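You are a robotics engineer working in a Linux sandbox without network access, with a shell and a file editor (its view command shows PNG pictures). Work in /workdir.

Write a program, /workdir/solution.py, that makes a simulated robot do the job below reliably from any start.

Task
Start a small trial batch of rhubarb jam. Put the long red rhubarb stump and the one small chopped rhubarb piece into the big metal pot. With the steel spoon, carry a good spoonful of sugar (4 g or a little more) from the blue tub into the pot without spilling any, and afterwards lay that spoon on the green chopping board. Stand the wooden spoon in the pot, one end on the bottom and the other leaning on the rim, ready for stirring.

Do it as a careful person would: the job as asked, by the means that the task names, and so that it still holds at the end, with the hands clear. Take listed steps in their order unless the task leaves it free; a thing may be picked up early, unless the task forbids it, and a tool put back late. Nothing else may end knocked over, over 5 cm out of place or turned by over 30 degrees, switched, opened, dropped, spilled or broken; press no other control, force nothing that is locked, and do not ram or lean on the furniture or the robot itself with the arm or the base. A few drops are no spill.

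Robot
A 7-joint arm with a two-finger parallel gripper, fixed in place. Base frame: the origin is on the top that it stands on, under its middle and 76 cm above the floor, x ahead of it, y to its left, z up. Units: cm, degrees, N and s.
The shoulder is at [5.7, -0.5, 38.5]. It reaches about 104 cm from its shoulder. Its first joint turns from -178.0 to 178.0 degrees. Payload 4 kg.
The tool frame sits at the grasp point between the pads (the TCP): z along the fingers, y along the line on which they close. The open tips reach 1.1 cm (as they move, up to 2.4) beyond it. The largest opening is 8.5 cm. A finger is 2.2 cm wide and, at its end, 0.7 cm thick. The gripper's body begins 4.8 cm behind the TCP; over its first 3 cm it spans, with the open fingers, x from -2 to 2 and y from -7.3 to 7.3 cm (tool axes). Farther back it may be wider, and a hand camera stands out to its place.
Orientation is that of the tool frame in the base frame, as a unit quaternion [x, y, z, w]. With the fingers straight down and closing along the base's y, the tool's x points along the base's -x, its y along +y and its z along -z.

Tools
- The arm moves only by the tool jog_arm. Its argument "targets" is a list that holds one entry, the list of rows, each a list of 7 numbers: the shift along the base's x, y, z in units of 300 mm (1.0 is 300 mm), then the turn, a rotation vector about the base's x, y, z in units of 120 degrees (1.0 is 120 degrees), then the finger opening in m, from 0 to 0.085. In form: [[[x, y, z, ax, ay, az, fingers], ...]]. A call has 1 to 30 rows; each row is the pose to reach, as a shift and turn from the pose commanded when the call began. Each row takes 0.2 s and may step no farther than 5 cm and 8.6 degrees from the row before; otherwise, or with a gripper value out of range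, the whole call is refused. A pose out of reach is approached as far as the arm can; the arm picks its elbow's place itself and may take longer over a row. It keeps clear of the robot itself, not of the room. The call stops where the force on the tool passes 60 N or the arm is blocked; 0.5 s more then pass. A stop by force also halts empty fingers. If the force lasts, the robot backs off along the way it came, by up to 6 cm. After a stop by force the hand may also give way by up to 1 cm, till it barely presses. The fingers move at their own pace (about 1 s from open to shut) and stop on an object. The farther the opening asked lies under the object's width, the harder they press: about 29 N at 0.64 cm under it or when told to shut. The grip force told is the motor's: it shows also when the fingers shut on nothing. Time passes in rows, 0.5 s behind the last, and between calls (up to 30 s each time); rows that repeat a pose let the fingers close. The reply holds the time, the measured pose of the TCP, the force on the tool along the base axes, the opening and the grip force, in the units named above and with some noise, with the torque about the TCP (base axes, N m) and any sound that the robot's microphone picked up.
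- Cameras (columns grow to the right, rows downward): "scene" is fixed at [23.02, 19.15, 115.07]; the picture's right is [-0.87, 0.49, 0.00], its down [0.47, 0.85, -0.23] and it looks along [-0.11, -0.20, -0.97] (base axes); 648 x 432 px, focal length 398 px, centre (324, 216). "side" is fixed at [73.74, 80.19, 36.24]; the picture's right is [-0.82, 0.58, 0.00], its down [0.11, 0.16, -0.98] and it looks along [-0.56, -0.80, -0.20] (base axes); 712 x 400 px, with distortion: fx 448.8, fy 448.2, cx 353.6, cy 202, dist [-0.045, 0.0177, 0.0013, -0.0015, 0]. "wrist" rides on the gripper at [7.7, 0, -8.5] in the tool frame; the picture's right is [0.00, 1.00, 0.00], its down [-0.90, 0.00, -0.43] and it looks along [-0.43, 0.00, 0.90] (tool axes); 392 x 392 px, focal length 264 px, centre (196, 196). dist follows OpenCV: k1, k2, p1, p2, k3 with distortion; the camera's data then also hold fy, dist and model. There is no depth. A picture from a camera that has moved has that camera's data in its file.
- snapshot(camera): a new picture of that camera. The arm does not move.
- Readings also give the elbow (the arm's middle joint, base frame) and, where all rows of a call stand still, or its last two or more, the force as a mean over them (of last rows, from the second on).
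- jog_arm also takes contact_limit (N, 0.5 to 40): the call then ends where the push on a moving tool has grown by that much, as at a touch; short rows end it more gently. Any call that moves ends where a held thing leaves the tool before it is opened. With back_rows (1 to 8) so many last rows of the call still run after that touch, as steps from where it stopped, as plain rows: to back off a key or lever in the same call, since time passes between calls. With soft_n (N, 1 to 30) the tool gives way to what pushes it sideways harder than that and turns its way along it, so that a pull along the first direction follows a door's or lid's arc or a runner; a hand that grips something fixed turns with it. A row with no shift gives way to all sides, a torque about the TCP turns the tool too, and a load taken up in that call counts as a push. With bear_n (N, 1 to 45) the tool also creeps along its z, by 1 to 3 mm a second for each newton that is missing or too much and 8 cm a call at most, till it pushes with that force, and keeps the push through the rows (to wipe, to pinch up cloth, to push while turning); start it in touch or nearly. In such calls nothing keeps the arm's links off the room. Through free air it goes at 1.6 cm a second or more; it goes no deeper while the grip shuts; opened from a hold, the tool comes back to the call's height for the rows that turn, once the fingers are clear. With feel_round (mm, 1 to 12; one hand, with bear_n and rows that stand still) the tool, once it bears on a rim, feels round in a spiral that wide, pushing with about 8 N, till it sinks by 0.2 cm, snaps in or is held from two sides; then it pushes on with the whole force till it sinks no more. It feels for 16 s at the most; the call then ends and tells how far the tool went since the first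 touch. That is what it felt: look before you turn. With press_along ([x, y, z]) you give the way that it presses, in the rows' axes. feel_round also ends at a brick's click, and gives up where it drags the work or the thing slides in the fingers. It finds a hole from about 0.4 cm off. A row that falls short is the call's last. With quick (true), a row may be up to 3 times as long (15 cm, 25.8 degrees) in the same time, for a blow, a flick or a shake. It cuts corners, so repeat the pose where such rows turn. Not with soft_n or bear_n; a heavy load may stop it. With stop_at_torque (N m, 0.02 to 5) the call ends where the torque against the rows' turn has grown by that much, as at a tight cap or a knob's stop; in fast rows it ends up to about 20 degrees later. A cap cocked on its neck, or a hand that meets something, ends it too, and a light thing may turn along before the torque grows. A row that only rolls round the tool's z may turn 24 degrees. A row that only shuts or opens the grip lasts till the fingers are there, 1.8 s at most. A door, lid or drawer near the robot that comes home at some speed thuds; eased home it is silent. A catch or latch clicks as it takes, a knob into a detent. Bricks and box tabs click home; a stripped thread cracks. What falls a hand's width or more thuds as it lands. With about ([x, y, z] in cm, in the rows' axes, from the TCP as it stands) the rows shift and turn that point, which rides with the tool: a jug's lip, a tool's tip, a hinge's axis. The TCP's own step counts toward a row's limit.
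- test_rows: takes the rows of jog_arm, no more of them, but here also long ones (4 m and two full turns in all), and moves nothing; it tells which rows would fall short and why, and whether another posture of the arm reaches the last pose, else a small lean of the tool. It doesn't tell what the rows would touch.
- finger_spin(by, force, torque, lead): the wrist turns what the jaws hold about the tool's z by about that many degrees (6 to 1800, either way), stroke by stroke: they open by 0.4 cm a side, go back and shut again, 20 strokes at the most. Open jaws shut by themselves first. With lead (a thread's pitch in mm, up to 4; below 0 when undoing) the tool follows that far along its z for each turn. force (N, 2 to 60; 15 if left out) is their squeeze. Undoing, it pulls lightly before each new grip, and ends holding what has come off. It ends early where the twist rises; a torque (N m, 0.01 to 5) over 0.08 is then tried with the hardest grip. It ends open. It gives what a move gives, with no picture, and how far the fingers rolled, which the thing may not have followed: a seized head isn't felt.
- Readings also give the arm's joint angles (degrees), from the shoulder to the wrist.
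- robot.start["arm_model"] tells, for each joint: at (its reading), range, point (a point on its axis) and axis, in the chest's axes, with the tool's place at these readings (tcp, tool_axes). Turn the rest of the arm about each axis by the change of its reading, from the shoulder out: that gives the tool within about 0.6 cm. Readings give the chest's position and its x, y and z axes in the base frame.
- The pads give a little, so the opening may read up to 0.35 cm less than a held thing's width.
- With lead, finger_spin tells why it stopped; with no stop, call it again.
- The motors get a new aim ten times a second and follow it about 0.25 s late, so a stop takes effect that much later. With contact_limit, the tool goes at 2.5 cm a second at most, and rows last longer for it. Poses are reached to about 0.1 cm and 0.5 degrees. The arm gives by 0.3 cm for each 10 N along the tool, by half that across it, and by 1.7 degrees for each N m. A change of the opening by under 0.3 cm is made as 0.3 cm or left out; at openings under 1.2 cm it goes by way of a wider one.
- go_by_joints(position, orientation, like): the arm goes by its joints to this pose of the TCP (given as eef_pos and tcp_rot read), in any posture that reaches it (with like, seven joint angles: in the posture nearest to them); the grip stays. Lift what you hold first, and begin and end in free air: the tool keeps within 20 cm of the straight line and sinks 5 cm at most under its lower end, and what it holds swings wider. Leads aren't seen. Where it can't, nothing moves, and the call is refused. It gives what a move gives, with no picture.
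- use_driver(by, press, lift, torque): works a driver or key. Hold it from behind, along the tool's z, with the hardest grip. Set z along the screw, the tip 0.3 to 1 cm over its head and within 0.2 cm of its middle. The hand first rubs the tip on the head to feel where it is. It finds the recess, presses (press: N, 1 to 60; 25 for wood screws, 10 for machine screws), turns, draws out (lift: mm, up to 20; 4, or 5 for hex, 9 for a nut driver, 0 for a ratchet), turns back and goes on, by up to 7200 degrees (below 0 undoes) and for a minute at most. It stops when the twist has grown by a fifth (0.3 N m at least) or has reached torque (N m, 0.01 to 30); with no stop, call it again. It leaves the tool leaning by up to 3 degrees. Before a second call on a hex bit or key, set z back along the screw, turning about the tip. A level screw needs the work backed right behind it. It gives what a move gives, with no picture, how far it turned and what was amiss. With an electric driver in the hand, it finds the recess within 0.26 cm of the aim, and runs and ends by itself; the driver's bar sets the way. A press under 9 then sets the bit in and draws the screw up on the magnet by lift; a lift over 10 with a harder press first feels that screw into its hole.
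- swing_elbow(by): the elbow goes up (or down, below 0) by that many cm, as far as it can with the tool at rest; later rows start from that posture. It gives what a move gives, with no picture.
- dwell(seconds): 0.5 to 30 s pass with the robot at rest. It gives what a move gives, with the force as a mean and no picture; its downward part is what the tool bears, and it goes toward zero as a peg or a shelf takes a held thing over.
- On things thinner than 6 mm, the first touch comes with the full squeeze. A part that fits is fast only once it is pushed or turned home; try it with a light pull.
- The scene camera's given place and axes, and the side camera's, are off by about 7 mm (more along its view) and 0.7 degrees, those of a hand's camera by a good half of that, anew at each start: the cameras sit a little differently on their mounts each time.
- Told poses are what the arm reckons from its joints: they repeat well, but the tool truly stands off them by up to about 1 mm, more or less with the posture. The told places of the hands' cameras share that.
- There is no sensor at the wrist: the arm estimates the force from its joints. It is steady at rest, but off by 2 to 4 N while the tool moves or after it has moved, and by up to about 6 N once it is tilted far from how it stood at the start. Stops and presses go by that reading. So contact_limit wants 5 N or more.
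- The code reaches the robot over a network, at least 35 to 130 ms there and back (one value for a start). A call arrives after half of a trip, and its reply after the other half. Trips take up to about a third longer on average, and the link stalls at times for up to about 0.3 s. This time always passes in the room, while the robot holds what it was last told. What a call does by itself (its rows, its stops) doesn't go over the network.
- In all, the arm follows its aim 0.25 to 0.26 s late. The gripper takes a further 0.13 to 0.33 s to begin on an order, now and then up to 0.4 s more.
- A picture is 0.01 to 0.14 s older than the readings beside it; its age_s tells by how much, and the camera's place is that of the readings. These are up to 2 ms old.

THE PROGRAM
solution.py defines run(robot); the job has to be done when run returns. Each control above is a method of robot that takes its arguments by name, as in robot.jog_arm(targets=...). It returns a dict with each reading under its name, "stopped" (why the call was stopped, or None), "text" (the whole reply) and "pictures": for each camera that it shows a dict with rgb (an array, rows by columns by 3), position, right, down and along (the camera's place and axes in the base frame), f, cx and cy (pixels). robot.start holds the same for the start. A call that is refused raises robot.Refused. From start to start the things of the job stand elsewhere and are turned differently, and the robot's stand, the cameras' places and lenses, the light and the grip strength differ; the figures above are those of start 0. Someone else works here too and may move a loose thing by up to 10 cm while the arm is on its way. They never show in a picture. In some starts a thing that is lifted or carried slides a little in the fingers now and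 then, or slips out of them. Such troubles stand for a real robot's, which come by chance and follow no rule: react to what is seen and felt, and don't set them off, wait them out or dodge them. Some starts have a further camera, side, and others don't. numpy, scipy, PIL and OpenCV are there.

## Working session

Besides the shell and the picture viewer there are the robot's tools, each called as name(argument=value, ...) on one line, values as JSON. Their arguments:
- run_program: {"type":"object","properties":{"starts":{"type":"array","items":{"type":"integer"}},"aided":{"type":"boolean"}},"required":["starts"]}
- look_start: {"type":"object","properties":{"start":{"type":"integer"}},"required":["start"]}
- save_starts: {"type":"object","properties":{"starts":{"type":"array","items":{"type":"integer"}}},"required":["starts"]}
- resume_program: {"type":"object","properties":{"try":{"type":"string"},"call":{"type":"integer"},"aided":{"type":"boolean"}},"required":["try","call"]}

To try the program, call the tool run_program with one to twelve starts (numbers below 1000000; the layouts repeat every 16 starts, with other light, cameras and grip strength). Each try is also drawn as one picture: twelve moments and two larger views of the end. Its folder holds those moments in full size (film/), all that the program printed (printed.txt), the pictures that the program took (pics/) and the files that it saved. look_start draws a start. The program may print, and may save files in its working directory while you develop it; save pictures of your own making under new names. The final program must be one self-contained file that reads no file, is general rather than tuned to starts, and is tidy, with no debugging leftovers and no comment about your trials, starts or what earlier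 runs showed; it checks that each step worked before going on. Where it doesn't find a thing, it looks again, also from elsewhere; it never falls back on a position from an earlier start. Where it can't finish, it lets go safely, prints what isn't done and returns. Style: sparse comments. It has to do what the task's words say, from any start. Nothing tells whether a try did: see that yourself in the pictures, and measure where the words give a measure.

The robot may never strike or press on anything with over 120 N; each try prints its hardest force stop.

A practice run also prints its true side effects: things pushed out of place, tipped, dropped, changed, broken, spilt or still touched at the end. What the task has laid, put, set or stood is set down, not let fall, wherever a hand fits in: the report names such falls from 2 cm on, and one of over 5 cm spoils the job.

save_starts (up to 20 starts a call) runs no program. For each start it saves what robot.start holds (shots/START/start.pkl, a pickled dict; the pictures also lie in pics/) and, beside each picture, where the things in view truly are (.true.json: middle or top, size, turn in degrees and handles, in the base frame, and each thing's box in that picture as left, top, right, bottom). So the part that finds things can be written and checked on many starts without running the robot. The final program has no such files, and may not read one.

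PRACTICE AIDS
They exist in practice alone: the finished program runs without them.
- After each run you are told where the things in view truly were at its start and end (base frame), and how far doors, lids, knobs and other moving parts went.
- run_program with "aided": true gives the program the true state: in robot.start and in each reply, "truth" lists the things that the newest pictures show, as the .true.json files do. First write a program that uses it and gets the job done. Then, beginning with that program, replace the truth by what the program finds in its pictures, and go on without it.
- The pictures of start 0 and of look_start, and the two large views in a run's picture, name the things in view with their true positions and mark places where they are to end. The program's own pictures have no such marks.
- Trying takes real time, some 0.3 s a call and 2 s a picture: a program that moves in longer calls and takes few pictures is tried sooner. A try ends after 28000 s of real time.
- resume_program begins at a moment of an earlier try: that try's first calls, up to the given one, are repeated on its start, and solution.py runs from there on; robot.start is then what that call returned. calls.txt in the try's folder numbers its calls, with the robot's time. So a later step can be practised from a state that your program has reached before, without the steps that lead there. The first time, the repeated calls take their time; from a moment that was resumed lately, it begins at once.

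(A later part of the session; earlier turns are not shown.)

View /workdir/pics/m.png

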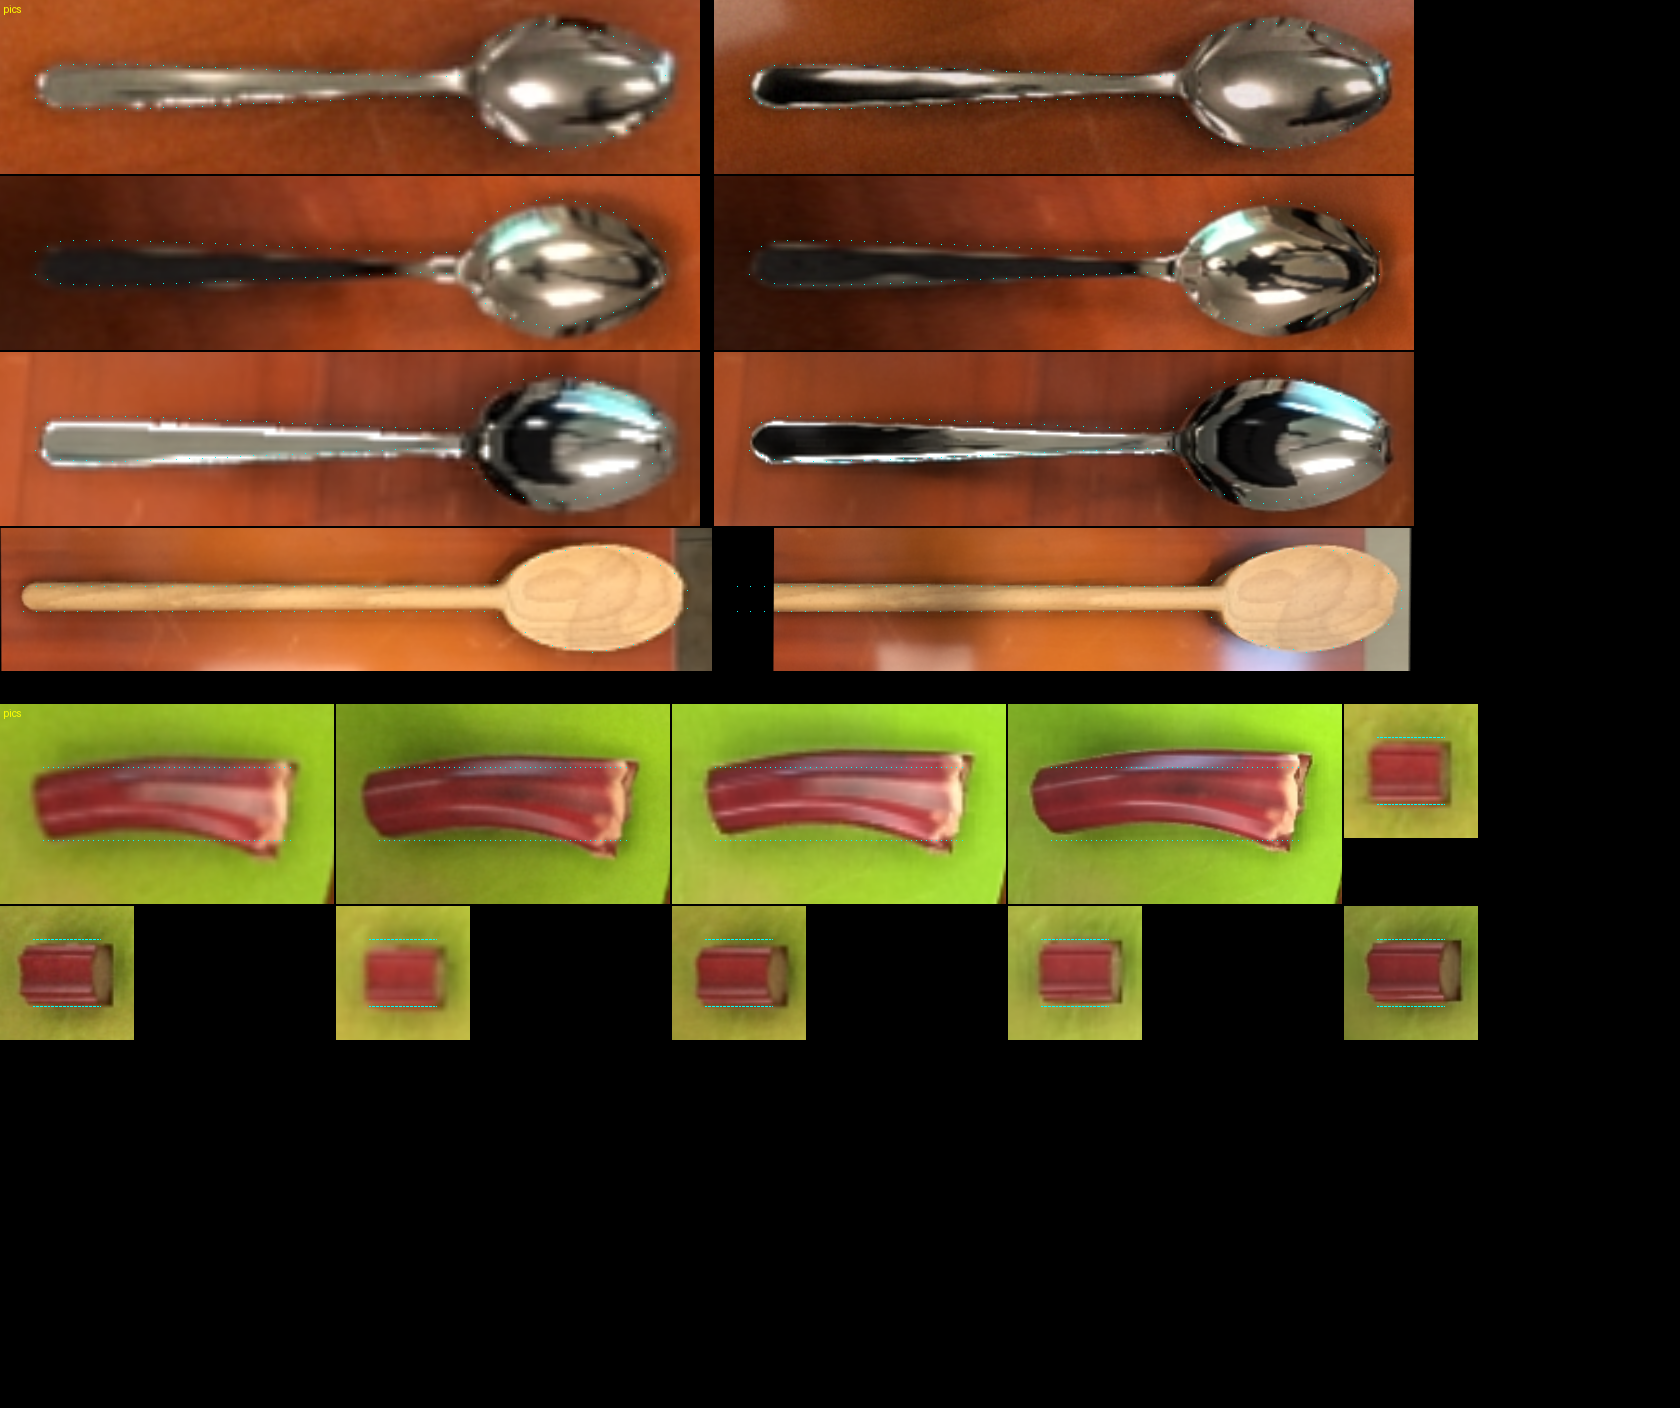

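```bash
cd /workdir && ls && ls src dev runs shots && wc -l src/* && cat src/a_geom.py src/c_view.py
```

```text
dev
pics
runs
shots
solution.py
src
start0
dev:
base.py
build_truth.sh
cam.py
clutter.npy
kin.py
lib.py
mkclutter.py
mock.py
mockall.sh
mont.py
sc.py
survey_try.py
t1.py
t10.py
t11.py
t12.py
t13.py
t14.py
t15.py
t16.py
t17.py
t2.py
t3.py
t4.py
t5.py
t6.py
t7.py
t8.py
t9.py
tip.py
tk.py
truth_eyes.py

runs:
002_start3
004_start7
005_start12
006_start12
007_start12
008_start12
009_start12
010_start12
011_start12
012_start12
013_start0
013_start10
013_start4
014_start12
015_start1
015_start12
015_start4

shots:
0
1
10
100
1001
11
12
123463
13
14
15
16
17
18
19
2
20
20002
21
22
23
3
300003
4
5
54324
6
7
77781
8
9
999990

src:
a_geom.py
b_plan.py
c_view.py
e_cook.py
  124 src/a_geom.py
  307 src/b_plan.py
  133 src/c_view.py
  413 src/e_cook.py
  977 total
"""Start a trial batch of rhubarb jam. Lengths are in cm, angles in degrees, poses are 4 x 4 matrices."""
import itertools

import cv2
import numpy as np
from scipy import ndimage
from scipy.sparse.csgraph import connected_components
from scipy.spatial import cKDTree
from scipy.spatial.transform import Rotation as Rot

STUMP, PIECE, STEEL, WOOD = "rhubarb stump", "rhubarb piece", "steel spoon", "wooden spoon"
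POT, TUB, BOARD = "pot", "sugar tub", "chopping board"

POT_R, POT_H, POT_FLOOR = 11.5, 16.0, 0.5
TUB_R, TUB_H = 6.1, 14.5
BOARD_H = 0.8
BOARD_HALF = np.array([14.9, 10.15])

# Outlines of the things as they lie: place along the length, half width, height of that edge.
SHAPES = {
    STUMP: np.array([[-3.7, 1.1, 1.0], [0, 1.1, 1.0], [3.7, 1.1, 1.0]]),
    PIECE: np.array([[-1.0, 1.0, 1.0], [1.0, 1.0, 1.0]]),
    STEEL: np.array([[-9.45, .35, .3], [-8.6, .66, .2], [-7, .68, .2], [-4.7, .6, .45], [-2, .48, .95],
                     [.5, .36, 1.45], [2.2, .3, 1.7], [3.3, .33, 1.5], [3.7, .95, 1.45], [4.5, 1.6, 1.4],
                     [6, 1.95, 1.3], [7.5, 1.7, 1.25], [8.7, 1.1, 1.2], [9.45, .35, 1.15]]),
    WOOD: np.array([[-14.95, .55, .6], [5.8, .55, .7], [7, 1.1, .9], [8.5, 2.05, 1.1], [10.8, 2.4, 1.2],
                    [13, 1.95, 1.3], [14.4, 1.1, 1.3], [14.95, .4, 1.3]]),
}
STEEL_TIP = np.array([9.45, 0, 1.15])
WOOD_TIP = np.array([14.8, 0, 0.8])

BASE_AXIS = np.array([6.0, 0.0])
FINGER_REACH = 2.35
OPEN = 8.5
TRAVEL_Z = 18.0
SURVEY_Z = 56.0

# The fingers' opening on the way to a thing, and the least and most that they may read once they hold it.
GRASPS = {STUMP: (5.5, 1.2, 3.4), PIECE: (5.0, 1.2, 3.2), STEEL: (3.6, 0.35, 1.6), WOOD: (3.8, 0.6, 1.8)}
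# The steel spoon's tip over the pot: ahead, height, pitch.
POUR = np.array([(0, 21, 0), (0, 17, 12), (0, 12, 30), (0, 11, 62), (-0.5, 11.5, 95)])
LEAST_SUGAR, MOST_SUGAR = 4.8, 9.0


class Setback(Exception):
    """A step went wrong and may be tried again."""


class NoWay(Setback):
    """The arm can't get there."""


def shift(x, y=None, z=None):
    T = np.eye(4)
    T[:3, 3] = x if y is None else (x, y, z)
    return T


def spin(axis, deg):
    T = np.eye(4)
    i, j = (axis + 1) % 3, (axis + 2) % 3
    T[i, i] = T[j, j] = np.cos(np.radians(deg))
    T[j, i] = np.sin(np.radians(deg))
    T[i, j] = -T[j, i]
    return T


def placed(x, y, z, yaw=0.0, pitch=0.0):
    return shift(x, y, z) @ spin(2, yaw) @ spin(1, pitch)


def hand_at(x, y, z, yaw, lean=0.0):
    """Fingers down with the camera on the side of yaw; lean swings the fingertips to that side."""
    return placed(x, y, z, yaw, -lean) @ spin(0, 180)


def raised(T, dz):
    return shift(0, 0, dz) @ T


def apply(T, pts):
    return pts @ np.swapaxes(T[..., :3, :3], -1, -2) + T[..., None, :3, 3]


def yaw_of(T):
    return np.degrees(np.arctan2(T[1, 0], T[0, 0]))


def heading(deg):
    return np.stack([np.cos(np.radians(deg)), np.sin(np.radians(deg))], -1)


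def wrap(deg):
    return (deg + 180) % 360 - 180


def norm(v):
    return np.linalg.norm(v, axis=-1)


def between(A, B, step, turn):
    """Poses after A up to B, for one pair or a batch, in steps no longer than given."""
    A, B = A.reshape(-1, 4, 4), B.reshape(-1, 4, 4)
    move = B[:, :3, 3] - A[:, :3, 3]
    swing = Rot.from_matrix(B[:, :3, :3] @ A[:, :3, :3].transpose(0, 2, 1)).as_rotvec()
    n = int(np.ceil(max(norm(move).max() / step, np.degrees(norm(swing).max()) / turn, 1e-6)))
    out = np.repeat(A[:, None], n, 1)
    for k in range(n):
        out[:, k, :3, 3] += move * (k + 1) / n
        out[:, k, :3, :3] = Rot.from_rotvec(swing * (k + 1) / n).as_matrix() @ A[:, :3, :3]
    return out


def section(name, s):
    shape = SHAPES[name]
    return np.interp(s, shape[:, 0], shape[:, 1]), np.interp(s, shape[:, 0], shape[:, 2])


def balls_of(name, T):
    """A thing at pose T as balls: x, y, z, radius."""
    half = SHAPES[name][-1, 0]
    s = np.linspace(0.7 - half, half - 0.7, int(half) + 2)
    width, height = section(name, s)
    return np.column_stack([apply(T, np.column_stack([s, 0 * s, height])), width])


class View:
    """A picture with its camera; frame has the axes right, down, along."""

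    def __init__(self, picture, hand=None):
        self.rgb = np.asarray(picture["rgb"], np.float32)
        self.frame = shift(np.array(picture["position"], float))
        axes = np.column_stack([picture[k] for k in ("right", "down", "along")])
        self.frame[:3, :3] = Rot.from_matrix(axes).as_matrix()
        self.focal = np.array([picture["f"], picture.get("fy", picture["f"])], float)
        self.centre = np.array([picture["cx"], picture["cy"]], float) - 0.5
        self.hand = hand
        self.usable = np.ones(self.rgb.shape[:2], np.uint8)

    @property
    def eye(self):
        return self.frame[:3, 3]

    def project(self, p):
        local = (p - self.eye) @ self.frame[:3, :3]
        return local[..., :2] / local[..., 2:].clip(0.5) * self.focal + self.centre

    def rays(self, uv):
        flat = (uv - self.centre) / self.focal
        return np.concatenate([flat, np.ones_like(flat[..., :1])], -1) @ self.frame[:3, :3].T

    def at_height(self, uv, z):
        ray = self.rays(uv)
        return self.eye + ray * ((z - self.eye[2]) / ray[..., 2:].clip(None, -1e-3))

    def mask_out(self, corners):
        hull = cv2.convexHull(self.project(corners).clip(-3000, 3000).astype(np.int32))
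        cv2.fillConvexPoly(self.usable, hull, 0)

    def mask_hand(self, gap):
        for side in (-1, 1):
            tip = 1.4 + (FINGER_REACH - 1.1) * np.sqrt(max(0, 1 - (gap / OPEN) ** 2))
            pad = box((-1.3, 1.3), (gap / 2 - 0.15, gap / 2 + 1.1), (-3, tip))
            link = np.vstack([box((-2, 2), (gap / 2 + 0.3, gap / 2 + 2.6), (tip - 5.5, tip - 4.2)),
                              box((-2, 2), (1.2, 6), (-6, -5.5))])
            back = np.vstack([box((-1, 1), (gap / 2, gap / 2 + 1.6), (tip - 1.2, tip - 1)), link])
            for part in (pad, link, back, box((-2, 2), (0, 4), (-6, -4.6))):
                self.mask_out(apply(self.hand, part * [1, side, 1]))


def box(*spans):
    return np.array(list(itertools.product(*spans)), float)


def sample(image, uv, outside=0):
    """The image's values at any array of pixel places."""
    flat = uv.reshape(-1, 2).astype(np.float32)
    grid = np.resize(flat, (len(flat) // 1024 + 1, 1024, 2))
    values = cv2.remap(image, grid, None, cv2.INTER_LINEAR, borderValue=(outside,) * 4)
    return values.reshape(-1, *image.shape[2:])[:len(flat)].reshape(uv.shape[:-1] + image.shape[2:])


def blur(image, sigma):
    return cv2.GaussianBlur(image, (0, 0), sigma)


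def climb(score, start, spans, rounds=4, count=7):
    """Grid search that closes in on the best of score(candidates)."""
    best, spans = np.array(start, float), np.array(spans, float)
    for n in np.broadcast_to(count, rounds):
        candidates = best + box(*[np.linspace(-s, s, n if s else 1) for s in spans])
        values = score(candidates)
        best, spans = candidates[values.argmax()], spans * 2.4 / (n - 1)
    return best, values.max()


def mount_offset(views, gap):
    """How far the hand's camera sits off its told place, from the light side faces of the open pads."""
    gray = np.log(np.mean([v.rgb.mean(2) for v in views], 0) + 8)
    inner, outer = gap / 2, gap / 2 + 0.7
    edges = [((1.1, y, z), (0, way, 0)) for y, way in ((inner, 1), (outer, -1)) for z in np.linspace(-2.4, 0.6, 10)]
    edges += [((1.1, y, -2.65), (0, 0, 1)) for y in np.linspace(inner + 0.15, outer - 0.15, 5)]
    places, inward = np.vstack([edges, np.array(edges) * [1, -1, 1]]).transpose(1, 0, 2)
    view, offset = views[0], np.zeros(3)
    for span, count, sigma, step in ((1.8, 31, 1.5, 0.1), (0.2, 9, 0.7, 0.05)):
        image = blur(gray, sigma)

        def score(offsets):
            inside, outside = (sample(image, view.project(apply(view.hand, places + k * inward - offsets[:, None])),
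                                      np.nan) for k in (step, -step))
            return np.nan_to_num(np.tanh((inside - outside) / 0.3)).mean(1)

        offset, value = climb(score, offset, [span] * 3, 2, (count, 5))
    return offset, value


def stereo(view, others, near, far):
    """Points that match between a view and others taken beside it."""
    def texture(v):
        image = blur(v.rgb, 0.6)
        return (image - blur(image, 3)) * v.usable[..., None]

    def window(a, b):
        return cv2.blur(cv2.transform(a * b, np.ones((1, 3))), (7, 7))

    size = view.usable.shape[::-1]
    K = np.array([[view.focal[0], 0, view.centre[0]], [0, view.focal[1], view.centre[1]], [0, 0, 1]])
    baseline = max(norm(o.eye - view.eye) for o in others)
    inverse = np.arange(1 / far, 1 / near, 1 / (baseline * view.focal[0]))
    own = texture(view)
    power = window(own, own) + 4
    scores = np.zeros((len(inverse), *view.usable.shape), np.float32)
    for other in others:
        image, move = texture(other), np.linalg.inv(other.frame) @ view.frame
        for k, w in enumerate(inverse):
            H = K @ (move[:3, :3] + np.outer(move[:3, 3], [0, 0, w])) @ np.linalg.inv(K)
            seen = cv2.warpPerspective(image, H, size, flags=cv2.INTER_LINEAR | cv2.WARP_INVERSE_MAP)
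            scores[k] += window(own, seen) / np.sqrt(power * (window(seen, seen) + 4)) / len(others)
    best = scores[1:-1].argmax(0)[None] + 1
    before, top, after = (np.take_along_axis(scores, best + k, 0)[0] for k in (-1, 0, 1))
    rival = np.where(abs(np.arange(len(inverse))[:, None, None] - best) > 3, scores, -1).max(0)
    good = (top > 0.62) & (top - rival > 0.06) & (top >= np.maximum(before, after)) & (view.usable > 0)
    level = np.where(good, best[0], -9).astype(np.int16)
    cv2.filterSpeckles(level, -9, 60, 1)
    rows, cols = np.nonzero(level >= 0)
    fine = (best[0] + (after - before) / (2 * (2 * top - before - after) + 1e-6))[rows, cols]
    depth = 1 / np.interp(fine, np.arange(len(inverse)), inverse)
    return view.eye + view.rays(np.column_stack([cols, rows])) * depth[:, None]


def solid_parts(points):
    """The points on a centimetre grid, without small stray clusters."""
    cells, counts = np.unique(np.round(points), axis=0, return_counts=True)
    cells = cells[counts >= 2]
    links = cKDTree(cells).sparse_distance_matrix(cKDTree(cells), 2.1)
    labels = connected_components(links)[1]
    return cells[np.bincount(labels)[labels] >= 20]
```

```bash
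cd /workdir && cat src/b_plan.py
```

```text
class Kinematics:
    def __init__(self, start):
        model = start["arm_model"]
        chest = np.array(start["chest axes"], float).T
        origin = np.array(start["chest position"], float)
        self.zero = np.array(model["at"], float)
        self.limits = np.array(model["range"], float)
        self.points = np.array(model["point"], float) @ chest.T + origin
        axes = np.array(model["axis"], float) @ chest.T
        self.axes = axes / norm(axes)[:, None]
        self.tcp = chest @ np.array(model["tcp"], float) + origin
        self.tool = Rot.from_matrix(chest @ np.array(model["tool_axes"], float).T).as_matrix()
        self.cross = np.array([[[0, -z, y], [z, 0, -x], [-y, x, 0]] for x, y, z in self.axes])

    def forward(self, q):
        """Joint points, joint axes and tool pose for each posture."""
        a = np.radians(np.reshape(q, (-1, 7)) - self.zero)[..., None, None]
        turns = np.eye(3) + np.sin(a) * self.cross + (1 - np.cos(a)) * (self.cross @ self.cross)
        T = np.tile(np.eye(4), (len(a), 1, 1))
        R, t = T[:, :3, :3], T[:, :3, 3]
        points, axes = np.empty((2, len(a), 7, 3))
        for j in range(7):
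            points[:, j], axes[:, j] = R @ self.points[j] + t, R @ self.axes[j]
            R = R @ turns[:, j]
            t = points[:, j] - R @ self.points[j]
        T[:, :3, :3], T[:, :3, 3] = R @ self.tool, R @ self.tcp + t
        return points, axes, T

    def solve(self, q, goal, rounds):
        """Least joint motion toward the goals; also tells which were reached."""
        for _ in range(rounds):
            points, axes, T = self.forward(q)
            swing = Rot.from_matrix(goal[:, :3, :3] @ T[:, :3, :3].transpose(0, 2, 1)).as_rotvec()
            error = np.hstack([(goal[:, :3, 3] - T[:, :3, 3]) / 30, swing])
            J = np.concatenate([np.cross(axes, T[:, None, :3, 3] - points) / 30, axes], 2)
            step = J @ np.linalg.solve(J.transpose(0, 2, 1) @ J + 1e-4 * np.eye(6), error[..., None])
            q = q + np.degrees(step[..., 0]).clip(-25, 25)
        return q, norm(error) < 0.03

    def postures(self, goals):
        """Postures for each goal over a fan of elbow places, with the index of their goal."""
        shoulder, elbow, wrist = self.points[[1, 3, 5]]
        upper, fore = norm(elbow - shoulder), norm(wrist - elbow)
        swings = np.radians([-60, -40, -20, 0, 20, 40, 60])
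        index = np.repeat(np.arange(len(goals)), len(swings))
        swing = np.tile(swings, len(goals))[:, None]
        G = goals[index]
        reach = G[:, :3, 3] - G[:, :3, 2] * norm(self.tcp - wrist) - (*BASE_AXIS, shoulder[2])
        span = norm(reach).clip(upper - fore + 1, upper + fore - 0.1)[:, None]
        along = reach / norm(reach)[:, None]
        side = np.cross(along, [1e-6, 0, 1])
        side /= norm(side)[:, None]
        near = (upper ** 2 - fore ** 2 + span ** 2) / (2 * span)
        out = np.cos(swing) * np.cross(side, along) + np.sin(swing) * side
        arm = near * along + np.sqrt(upper ** 2 - near ** 2) * out
        q1, q2 = np.arctan2(arm[:, 1], arm[:, 0]), np.arccos(arm[:, 2] / upper)
        lower = Rot.from_euler("ZY", np.column_stack([q1, q2])).inv().apply(span * along - arm)
        q3, q4 = np.arctan2(lower[:, 1], lower[:, 0]), np.arccos((lower[:, 2] / fore).clip(-1, 1))
        R = (Rot.from_euler("ZY", np.column_stack([q1, q2])) * Rot.from_euler("ZY", np.column_stack([q3, q4])))
        W = R.inv().as_matrix() @ G[:, :3, :3] @ spin(2, 180)[:3, :3]
        q5, q6 = np.arctan2(W[:, 1, 2], W[:, 0, 2]), np.arccos(W[:, 2, 2].clip(-1, 1))
        q7 = np.arctan2(W[:, 2, 1], -W[:, 2, 0])
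        q = np.degrees(np.column_stack([q1, q2, -q3, q4, -q5, q6, -q7]))
        q = np.vstack([q, q * [1, -1, 1, 1, 1, 1, 1] + [180, 0, 180, 0, 0, 0, 0]])
        q = wrap(np.vstack([q, q * [1, 1, 1, 1, 1, -1, 1] + [0, 0, 0, 0, 180, 0, 180]]))
        index = np.tile(index, 4)
        keep = (abs(q[:, 2]) < 110) & (abs(q[:, 4]) < 110) & (self.slack(q) > 0)
        if not keep.any():
            return q[keep], index[keep]
        q, reached = self.solve(q[keep], goals[index[keep]], 5)
        return q[reached], index[keep][reached]

    def slack(self, q):
        room = np.minimum(q - self.limits[:, 0], self.limits[:, 1] - q)
        return (room * [1, 1, 1, 5, 1, 1, 1]).min(-1)


def hand_balls(gap):
    """The hand's body and its fingertips as balls in the tool frame."""
    body = [(0, 0, -31, 6.3), (0, 0, -26, 5), (0, 0, -21, 4.4), (0, 0, -16.5, 4.4), (0, 0, -12, 4.2),
            (0, 0, -7.8, 3.2), (8.1, 0, -9.7, 2), (5, 0, -11.2, 1.3), (5.6, 0, -15.5, 2.3), (-4.1, 0, -10.2, 2.4)]
    tips = []
    for s in (-1, 1):
        body += [(5.6, 3 * s, -15.5, 2.3), (0, 3.5 * s, -9, 2.2), (0, s * (4.1 + 0.15 * gap), -6.7, 2.2),
                 (0, s * (gap / 2 + 1.7), -3.4, 2)]
        tips += [(x, s * (gap / 2 + 0.5), z, 0.8) for x in (-0.5, 0.5) for z in (-0.5, 1.6)]
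    return np.array(body, float), np.array(tips, float)


class Room:
    """Distances to the robot's own stand and to what has been seen on the table."""

    def __init__(self):
        self.things = {}
        self.clutter = None

    def in_pot(self, name):
        return name in self.things and norm(self.things[name][:2, 3] - self.things[POT][:2, 3]) < POT_R

    def on_board(self, name):
        balls = balls_of(name, np.linalg.inv(self.things[BOARD]) @ self.things[name])
        return bool((abs(balls[:, :2]) < BOARD_HALF).all())

    @staticmethod
    def post(p, xy, radius, low, high):
        out = np.stack([norm(p[..., :2] - xy) - radius, np.maximum(low - p[..., 2], p[..., 2] - high)])
        return np.hypot(*out.clip(0)) + out.max(0).clip(None, 0)

    def to_stand(self, p):
        plate = abs(p - [0.95, 4.3, 8.4]) - [10.7, 17.6, 1.7]
        return np.min([norm(plate.clip(0)) + plate.max(-1).clip(None, 0), self.post(p, (0, 0), 11, -5, 7),
                       self.post(p, (-6, 16.5), 3, 7, 80), self.post(p, (-4, 16.5), 9, 73, 100)], 0)

    def to_column(self, p):
        return np.minimum(self.post(p, BASE_AXIS, 5.5, 7, 30), self.post(p, BASE_AXIS, 7, 27, 44))

    def to_all(self, p, ignore):
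        d = [self.to_stand(p)]
        for name, T in self.things.items():
            if name == ignore or name == BOARD:
                continue
            if name in (POT, TUB):
                radius, height, taper = (POT_R, POT_H, 0) if name == POT else (TUB_R, TUB_H, 0.1)
                wall = radius - taper * (height - p[..., 2]).clip(0)
                d.append(np.hypot(norm(p[..., :2] - T[:2, 3]) - wall, (p[..., 2] - height).clip(0)) - 0.15)
            if name == POT:
                local = abs(apply(np.linalg.inv(T), p.reshape(-1, 3)).reshape(p.shape) - [0, 0, 14.6])
                d.append(norm((abs(local - [14.3, 0, 0]) - [2.7, 5, 1]).clip(0)))
            if name in SHAPES:
                balls = balls_of(name, T)
                far, which = cKDTree(balls[:, :3]).query(p)
                d.append(far - balls[which, 3])
        if self.clutter is not None:
            d.append(self.clutter.query(p, distance_upper_bound=14)[0] - 1.0)
        return np.min(d, 0)


class Planner:
    MARGIN = 1.0

    def __init__(self, kin, room):
        self.kin, self.room = kin, room
        self.rng = np.random.default_rng(0)

    def hand_clearance(self, T, gap, load, ignore):
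        body, tips = hand_balls(gap)
        tips = tips if load is None else np.vstack([tips, load])
        balls = np.vstack([body, tips])
        p = apply(T, balls[:, :3])
        d = np.minimum(self.room.to_all(p, ignore), self.room.to_column(p)) - balls[:, 3]
        above = p[..., 2] - balls[:, 3]
        n = len(body)
        return np.minimum(np.minimum(d, above)[..., :n].min(-1), d[..., n:].min(-1) + 0.7), above.min(-1)

    def arm_clearance(self, points):
        shoulder, elbow, wrist = points[:, 1, None], points[:, 3, None], points[:, 5, None]
        upper = shoulder + np.linspace(0.25, 1, 6)[:, None] * (elbow - shoulder)
        fore = elbow + np.linspace(0.2, 0.8, 4)[:, None] * (wrist - elbow)
        p = np.concatenate([upper, fore], 1)
        radius = np.array([5.2, 5, 5, 5, 5.5, 7, 5.5, 5, 4.8, 5])
        return (np.minimum(self.room.to_all(p, None), p[..., 2]) - radius).min(-1)

    def rank(self, options, gap, now, load=None, ignore=None, stay=False, most=250):
        """Options are (cost, key poses, note). Gives the workable ones, best first, as
        (cost, key poses, note, first posture); with stay they have to start from the posture now."""
        if not options:
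            return []
        keys = np.array([o[1] for o in options])
        cost = np.array([o[0] for o in options], float)
        live = np.flatnonzero(self.hand_clearance(keys, gap, load, ignore)[0].min(1) > self.MARGIN)
        if not len(live):
            return []
        keys = keys[live]
        poses = np.concatenate([keys[:, :1]] + [between(keys[:, k], keys[:, k + 1], 3, 10)
                                                for k in range(keys.shape[1] - 1)], 1)
        clear = self.hand_clearance(poses, gap, load, ignore)[0]
        cost = cost[live] + 1.5 * (4 - clear).clip(0).mean(1) + 0.5 * (4 - clear.min(1)).clip(0)
        cost[clear.min(1) <= self.MARGIN] = np.inf
        order = np.argsort(cost)[:np.isfinite(cost).sum()]
        for first in range(0, len(order), most):
            batch = order[first:first + most]
            if stay:
                start, which = np.tile(now, (len(batch), 1)), np.arange(len(batch))
            else:
                start, which = self.kin.postures(poses[batch, 0])
            which = batch[which]
            total = cost[which] + self.follow(start, poses, which)
            total += (abs(start - now) * [1, 1, 0.7, 1, 0.5, 0.7, 0.5]).sum(1) / 200
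            ranked = [(total[i], keys[which[i]], options[live[which[i]]][2], start[i])
                      for i in np.argsort(total)[:np.isfinite(total).sum()]]
            if ranked:
                return ranked
        return []

    def follow(self, q, poses, which):
        """What it costs each posture to follow its poses; infinite where it can't."""
        cost = np.full(len(q), np.inf)
        live, worst = np.arange(len(q)), np.zeros(len(q))
        for k in range(poses.shape[1]):
            if not len(live):
                return cost
            new, reached = self.kin.solve(q, poses[which[live], k], 3)
            points = self.kin.forward(new)[0]
            slack, clear = self.kin.slack(new), self.arm_clearance(points)
            behind = (-12 - points[:, 3, 0]).clip(0) / 3
            strain = (25 - slack).clip(0) / 12 + (5 - clear).clip(0) / 2 + (new[:, [2, 4]] ** 2).sum(1) / 9000 + behind
            good = reached & (slack > 5) & (clear > self.MARGIN) & (abs(new - q).max(1) < 32)
            q, live, worst = new[good], live[good], np.maximum(worst, strain)[good]
        cost[live] = worst
        return cost

    def route(self, start, goal, gap, load, floor):
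        """Postures to pass on straight lines in joint space, or None."""
        def judge(q):
            points, _, T = self.kin.forward(q)
            clear, low = self.hand_clearance(T, gap, load, None)
            return np.minimum(clear, self.arm_clearance(points)), low, -T[:, 2, 2], T[:, :3, 3]

        clear, low, upright, ends = judge(np.array([start, goal]))
        floor = min(low.min() - 0.5, floor)

        def free(a, b, margin):
            q = np.linspace(a, b, int(abs(b - a).max() / 4) + 2)
            c, z, up, tcp = judge(q)
            need = np.minimum(margin, (clear - 0.3 + 0.2 * norm(tcp[:, None] - ends)).min(1))
            return bool(((c > need) & (z > floor) & (up > upright.min() - 0.25)).all())

        for margin, spread, count in ((3.5, 12, 1), (3.5, 25, 1), (3.5, 25, 2), (1.5, 20, 1), (1.5, 35, 2)):
            if free(start, goal, margin):
                return [goal]
            share = np.sort(self.rng.uniform(0.1, 0.9, (300, count, 1)), 1)
            vias = start + share * (goal - start) + self.rng.normal(0, spread, (300, count, 7))
            c, z, _, _ = judge(vias)
            good = ((c > margin) & (z > floor)).reshape(300, count) & (self.kin.slack(vias) > 5)
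            routes = [np.vstack([start, v, goal]) for v in vias[good.all(1)]]
            routes.sort(key=lambda r: norm(np.diff(judge(r)[3], axis=0)).sum() + norm(np.diff(r, axis=0)).sum() / 4)
            for r in routes[:40]:
                if all(free(a, b, margin) for a, b in zip(r, r[1:])):
                    return list(r[1:])
        return None


class Arm:
    def __init__(self, robot):
        self.robot = robot
        self.kin = Kinematics(robot.start)
        self.aim = OPEN
        self.held = self.in_hand = self.dropped = None
        self.note(robot.start)

    def note(self, reply):
        self.pose = shift(np.array(reply["eef_pos"], float))
        self.pose[:3, :3] = Rot.from_quat(reply["tcp_rot"]).as_matrix()
        self.q = np.array(reply["joint angles"], float)
        self.gap = reply["finger_gap"]
        self.stopped = reply["stopped"]
        if self.held and self.gap < 0.25:
            self.dropped, self.held = (self.held, self.pose @ self.in_hand), None
            raise Setback(f"the {self.dropped[0]} slipped out of the fingers")

    def call(self, control, **arguments):
        try:
            self.note(control(**arguments))
        except self.robot.Refused as refusal:
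            raise Setback(f"a move was refused: {refusal}")

    @property
    def load(self):
        return balls_of(self.held, self.in_hand) if self.held else None

    def send(self, poses, **options):
        rows = [[*(T[:3, 3] - self.pose[:3, 3]) / 30,
                 *Rot.from_matrix(T[:3, :3] @ self.pose[:3, :3].T).as_rotvec(degrees=True) / 120,
                 self.aim / 100] for T in poses]
        self.call(self.robot.jog_arm, targets=[np.array(rows).tolist()], **options)

    def jog(self, keys, step=2.5, turn=6.0, touch=None, gap=None):
        """Follow key poses. With touch (N) a contact ends the move; tells whether one did."""
        self.aim = gap or self.aim
        keys = [self.pose, *keys]
        poses = np.concatenate([between(a, b, step, turn)[0] for a, b in zip(keys, keys[1:])])
        for part in np.array_split(poses, -(-len(poses) // 30)):
            self.send(part, **({"contact_limit": touch} if touch else {}))
            if self.stopped and touch:
                return True
            if self.stopped:
                raise Setback(f"the arm was stopped: {self.stopped}")
            if norm(self.pose[:3, 3] - part[-1][:3, 3]) > 1.0:
                raise Setback("the arm fell short of its aim")
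        return False

    def fingers(self, gap):
        if gap != self.aim:
            self.aim = gap
            self.send([self.pose] * 3)

    def travel(self, route):
        for a, b in zip([self.q, *route], route):
            legs = int(np.ceil((abs(b - a) / [45, 45, 60, 45, 60, 45, 120]).max()))
            for q in np.linspace(a, b, legs + 1)[1:]:
                T = self.kin.forward(q)[2][0]
                self.call(self.robot.go_by_joints, position=T[:3, 3].tolist(), like=q.tolist(),
                          orientation=Rot.from_matrix(T[:3, :3]).as_quat().tolist())
                if self.stopped:
                    raise Setback(f"the arm was stopped: {self.stopped}")
```

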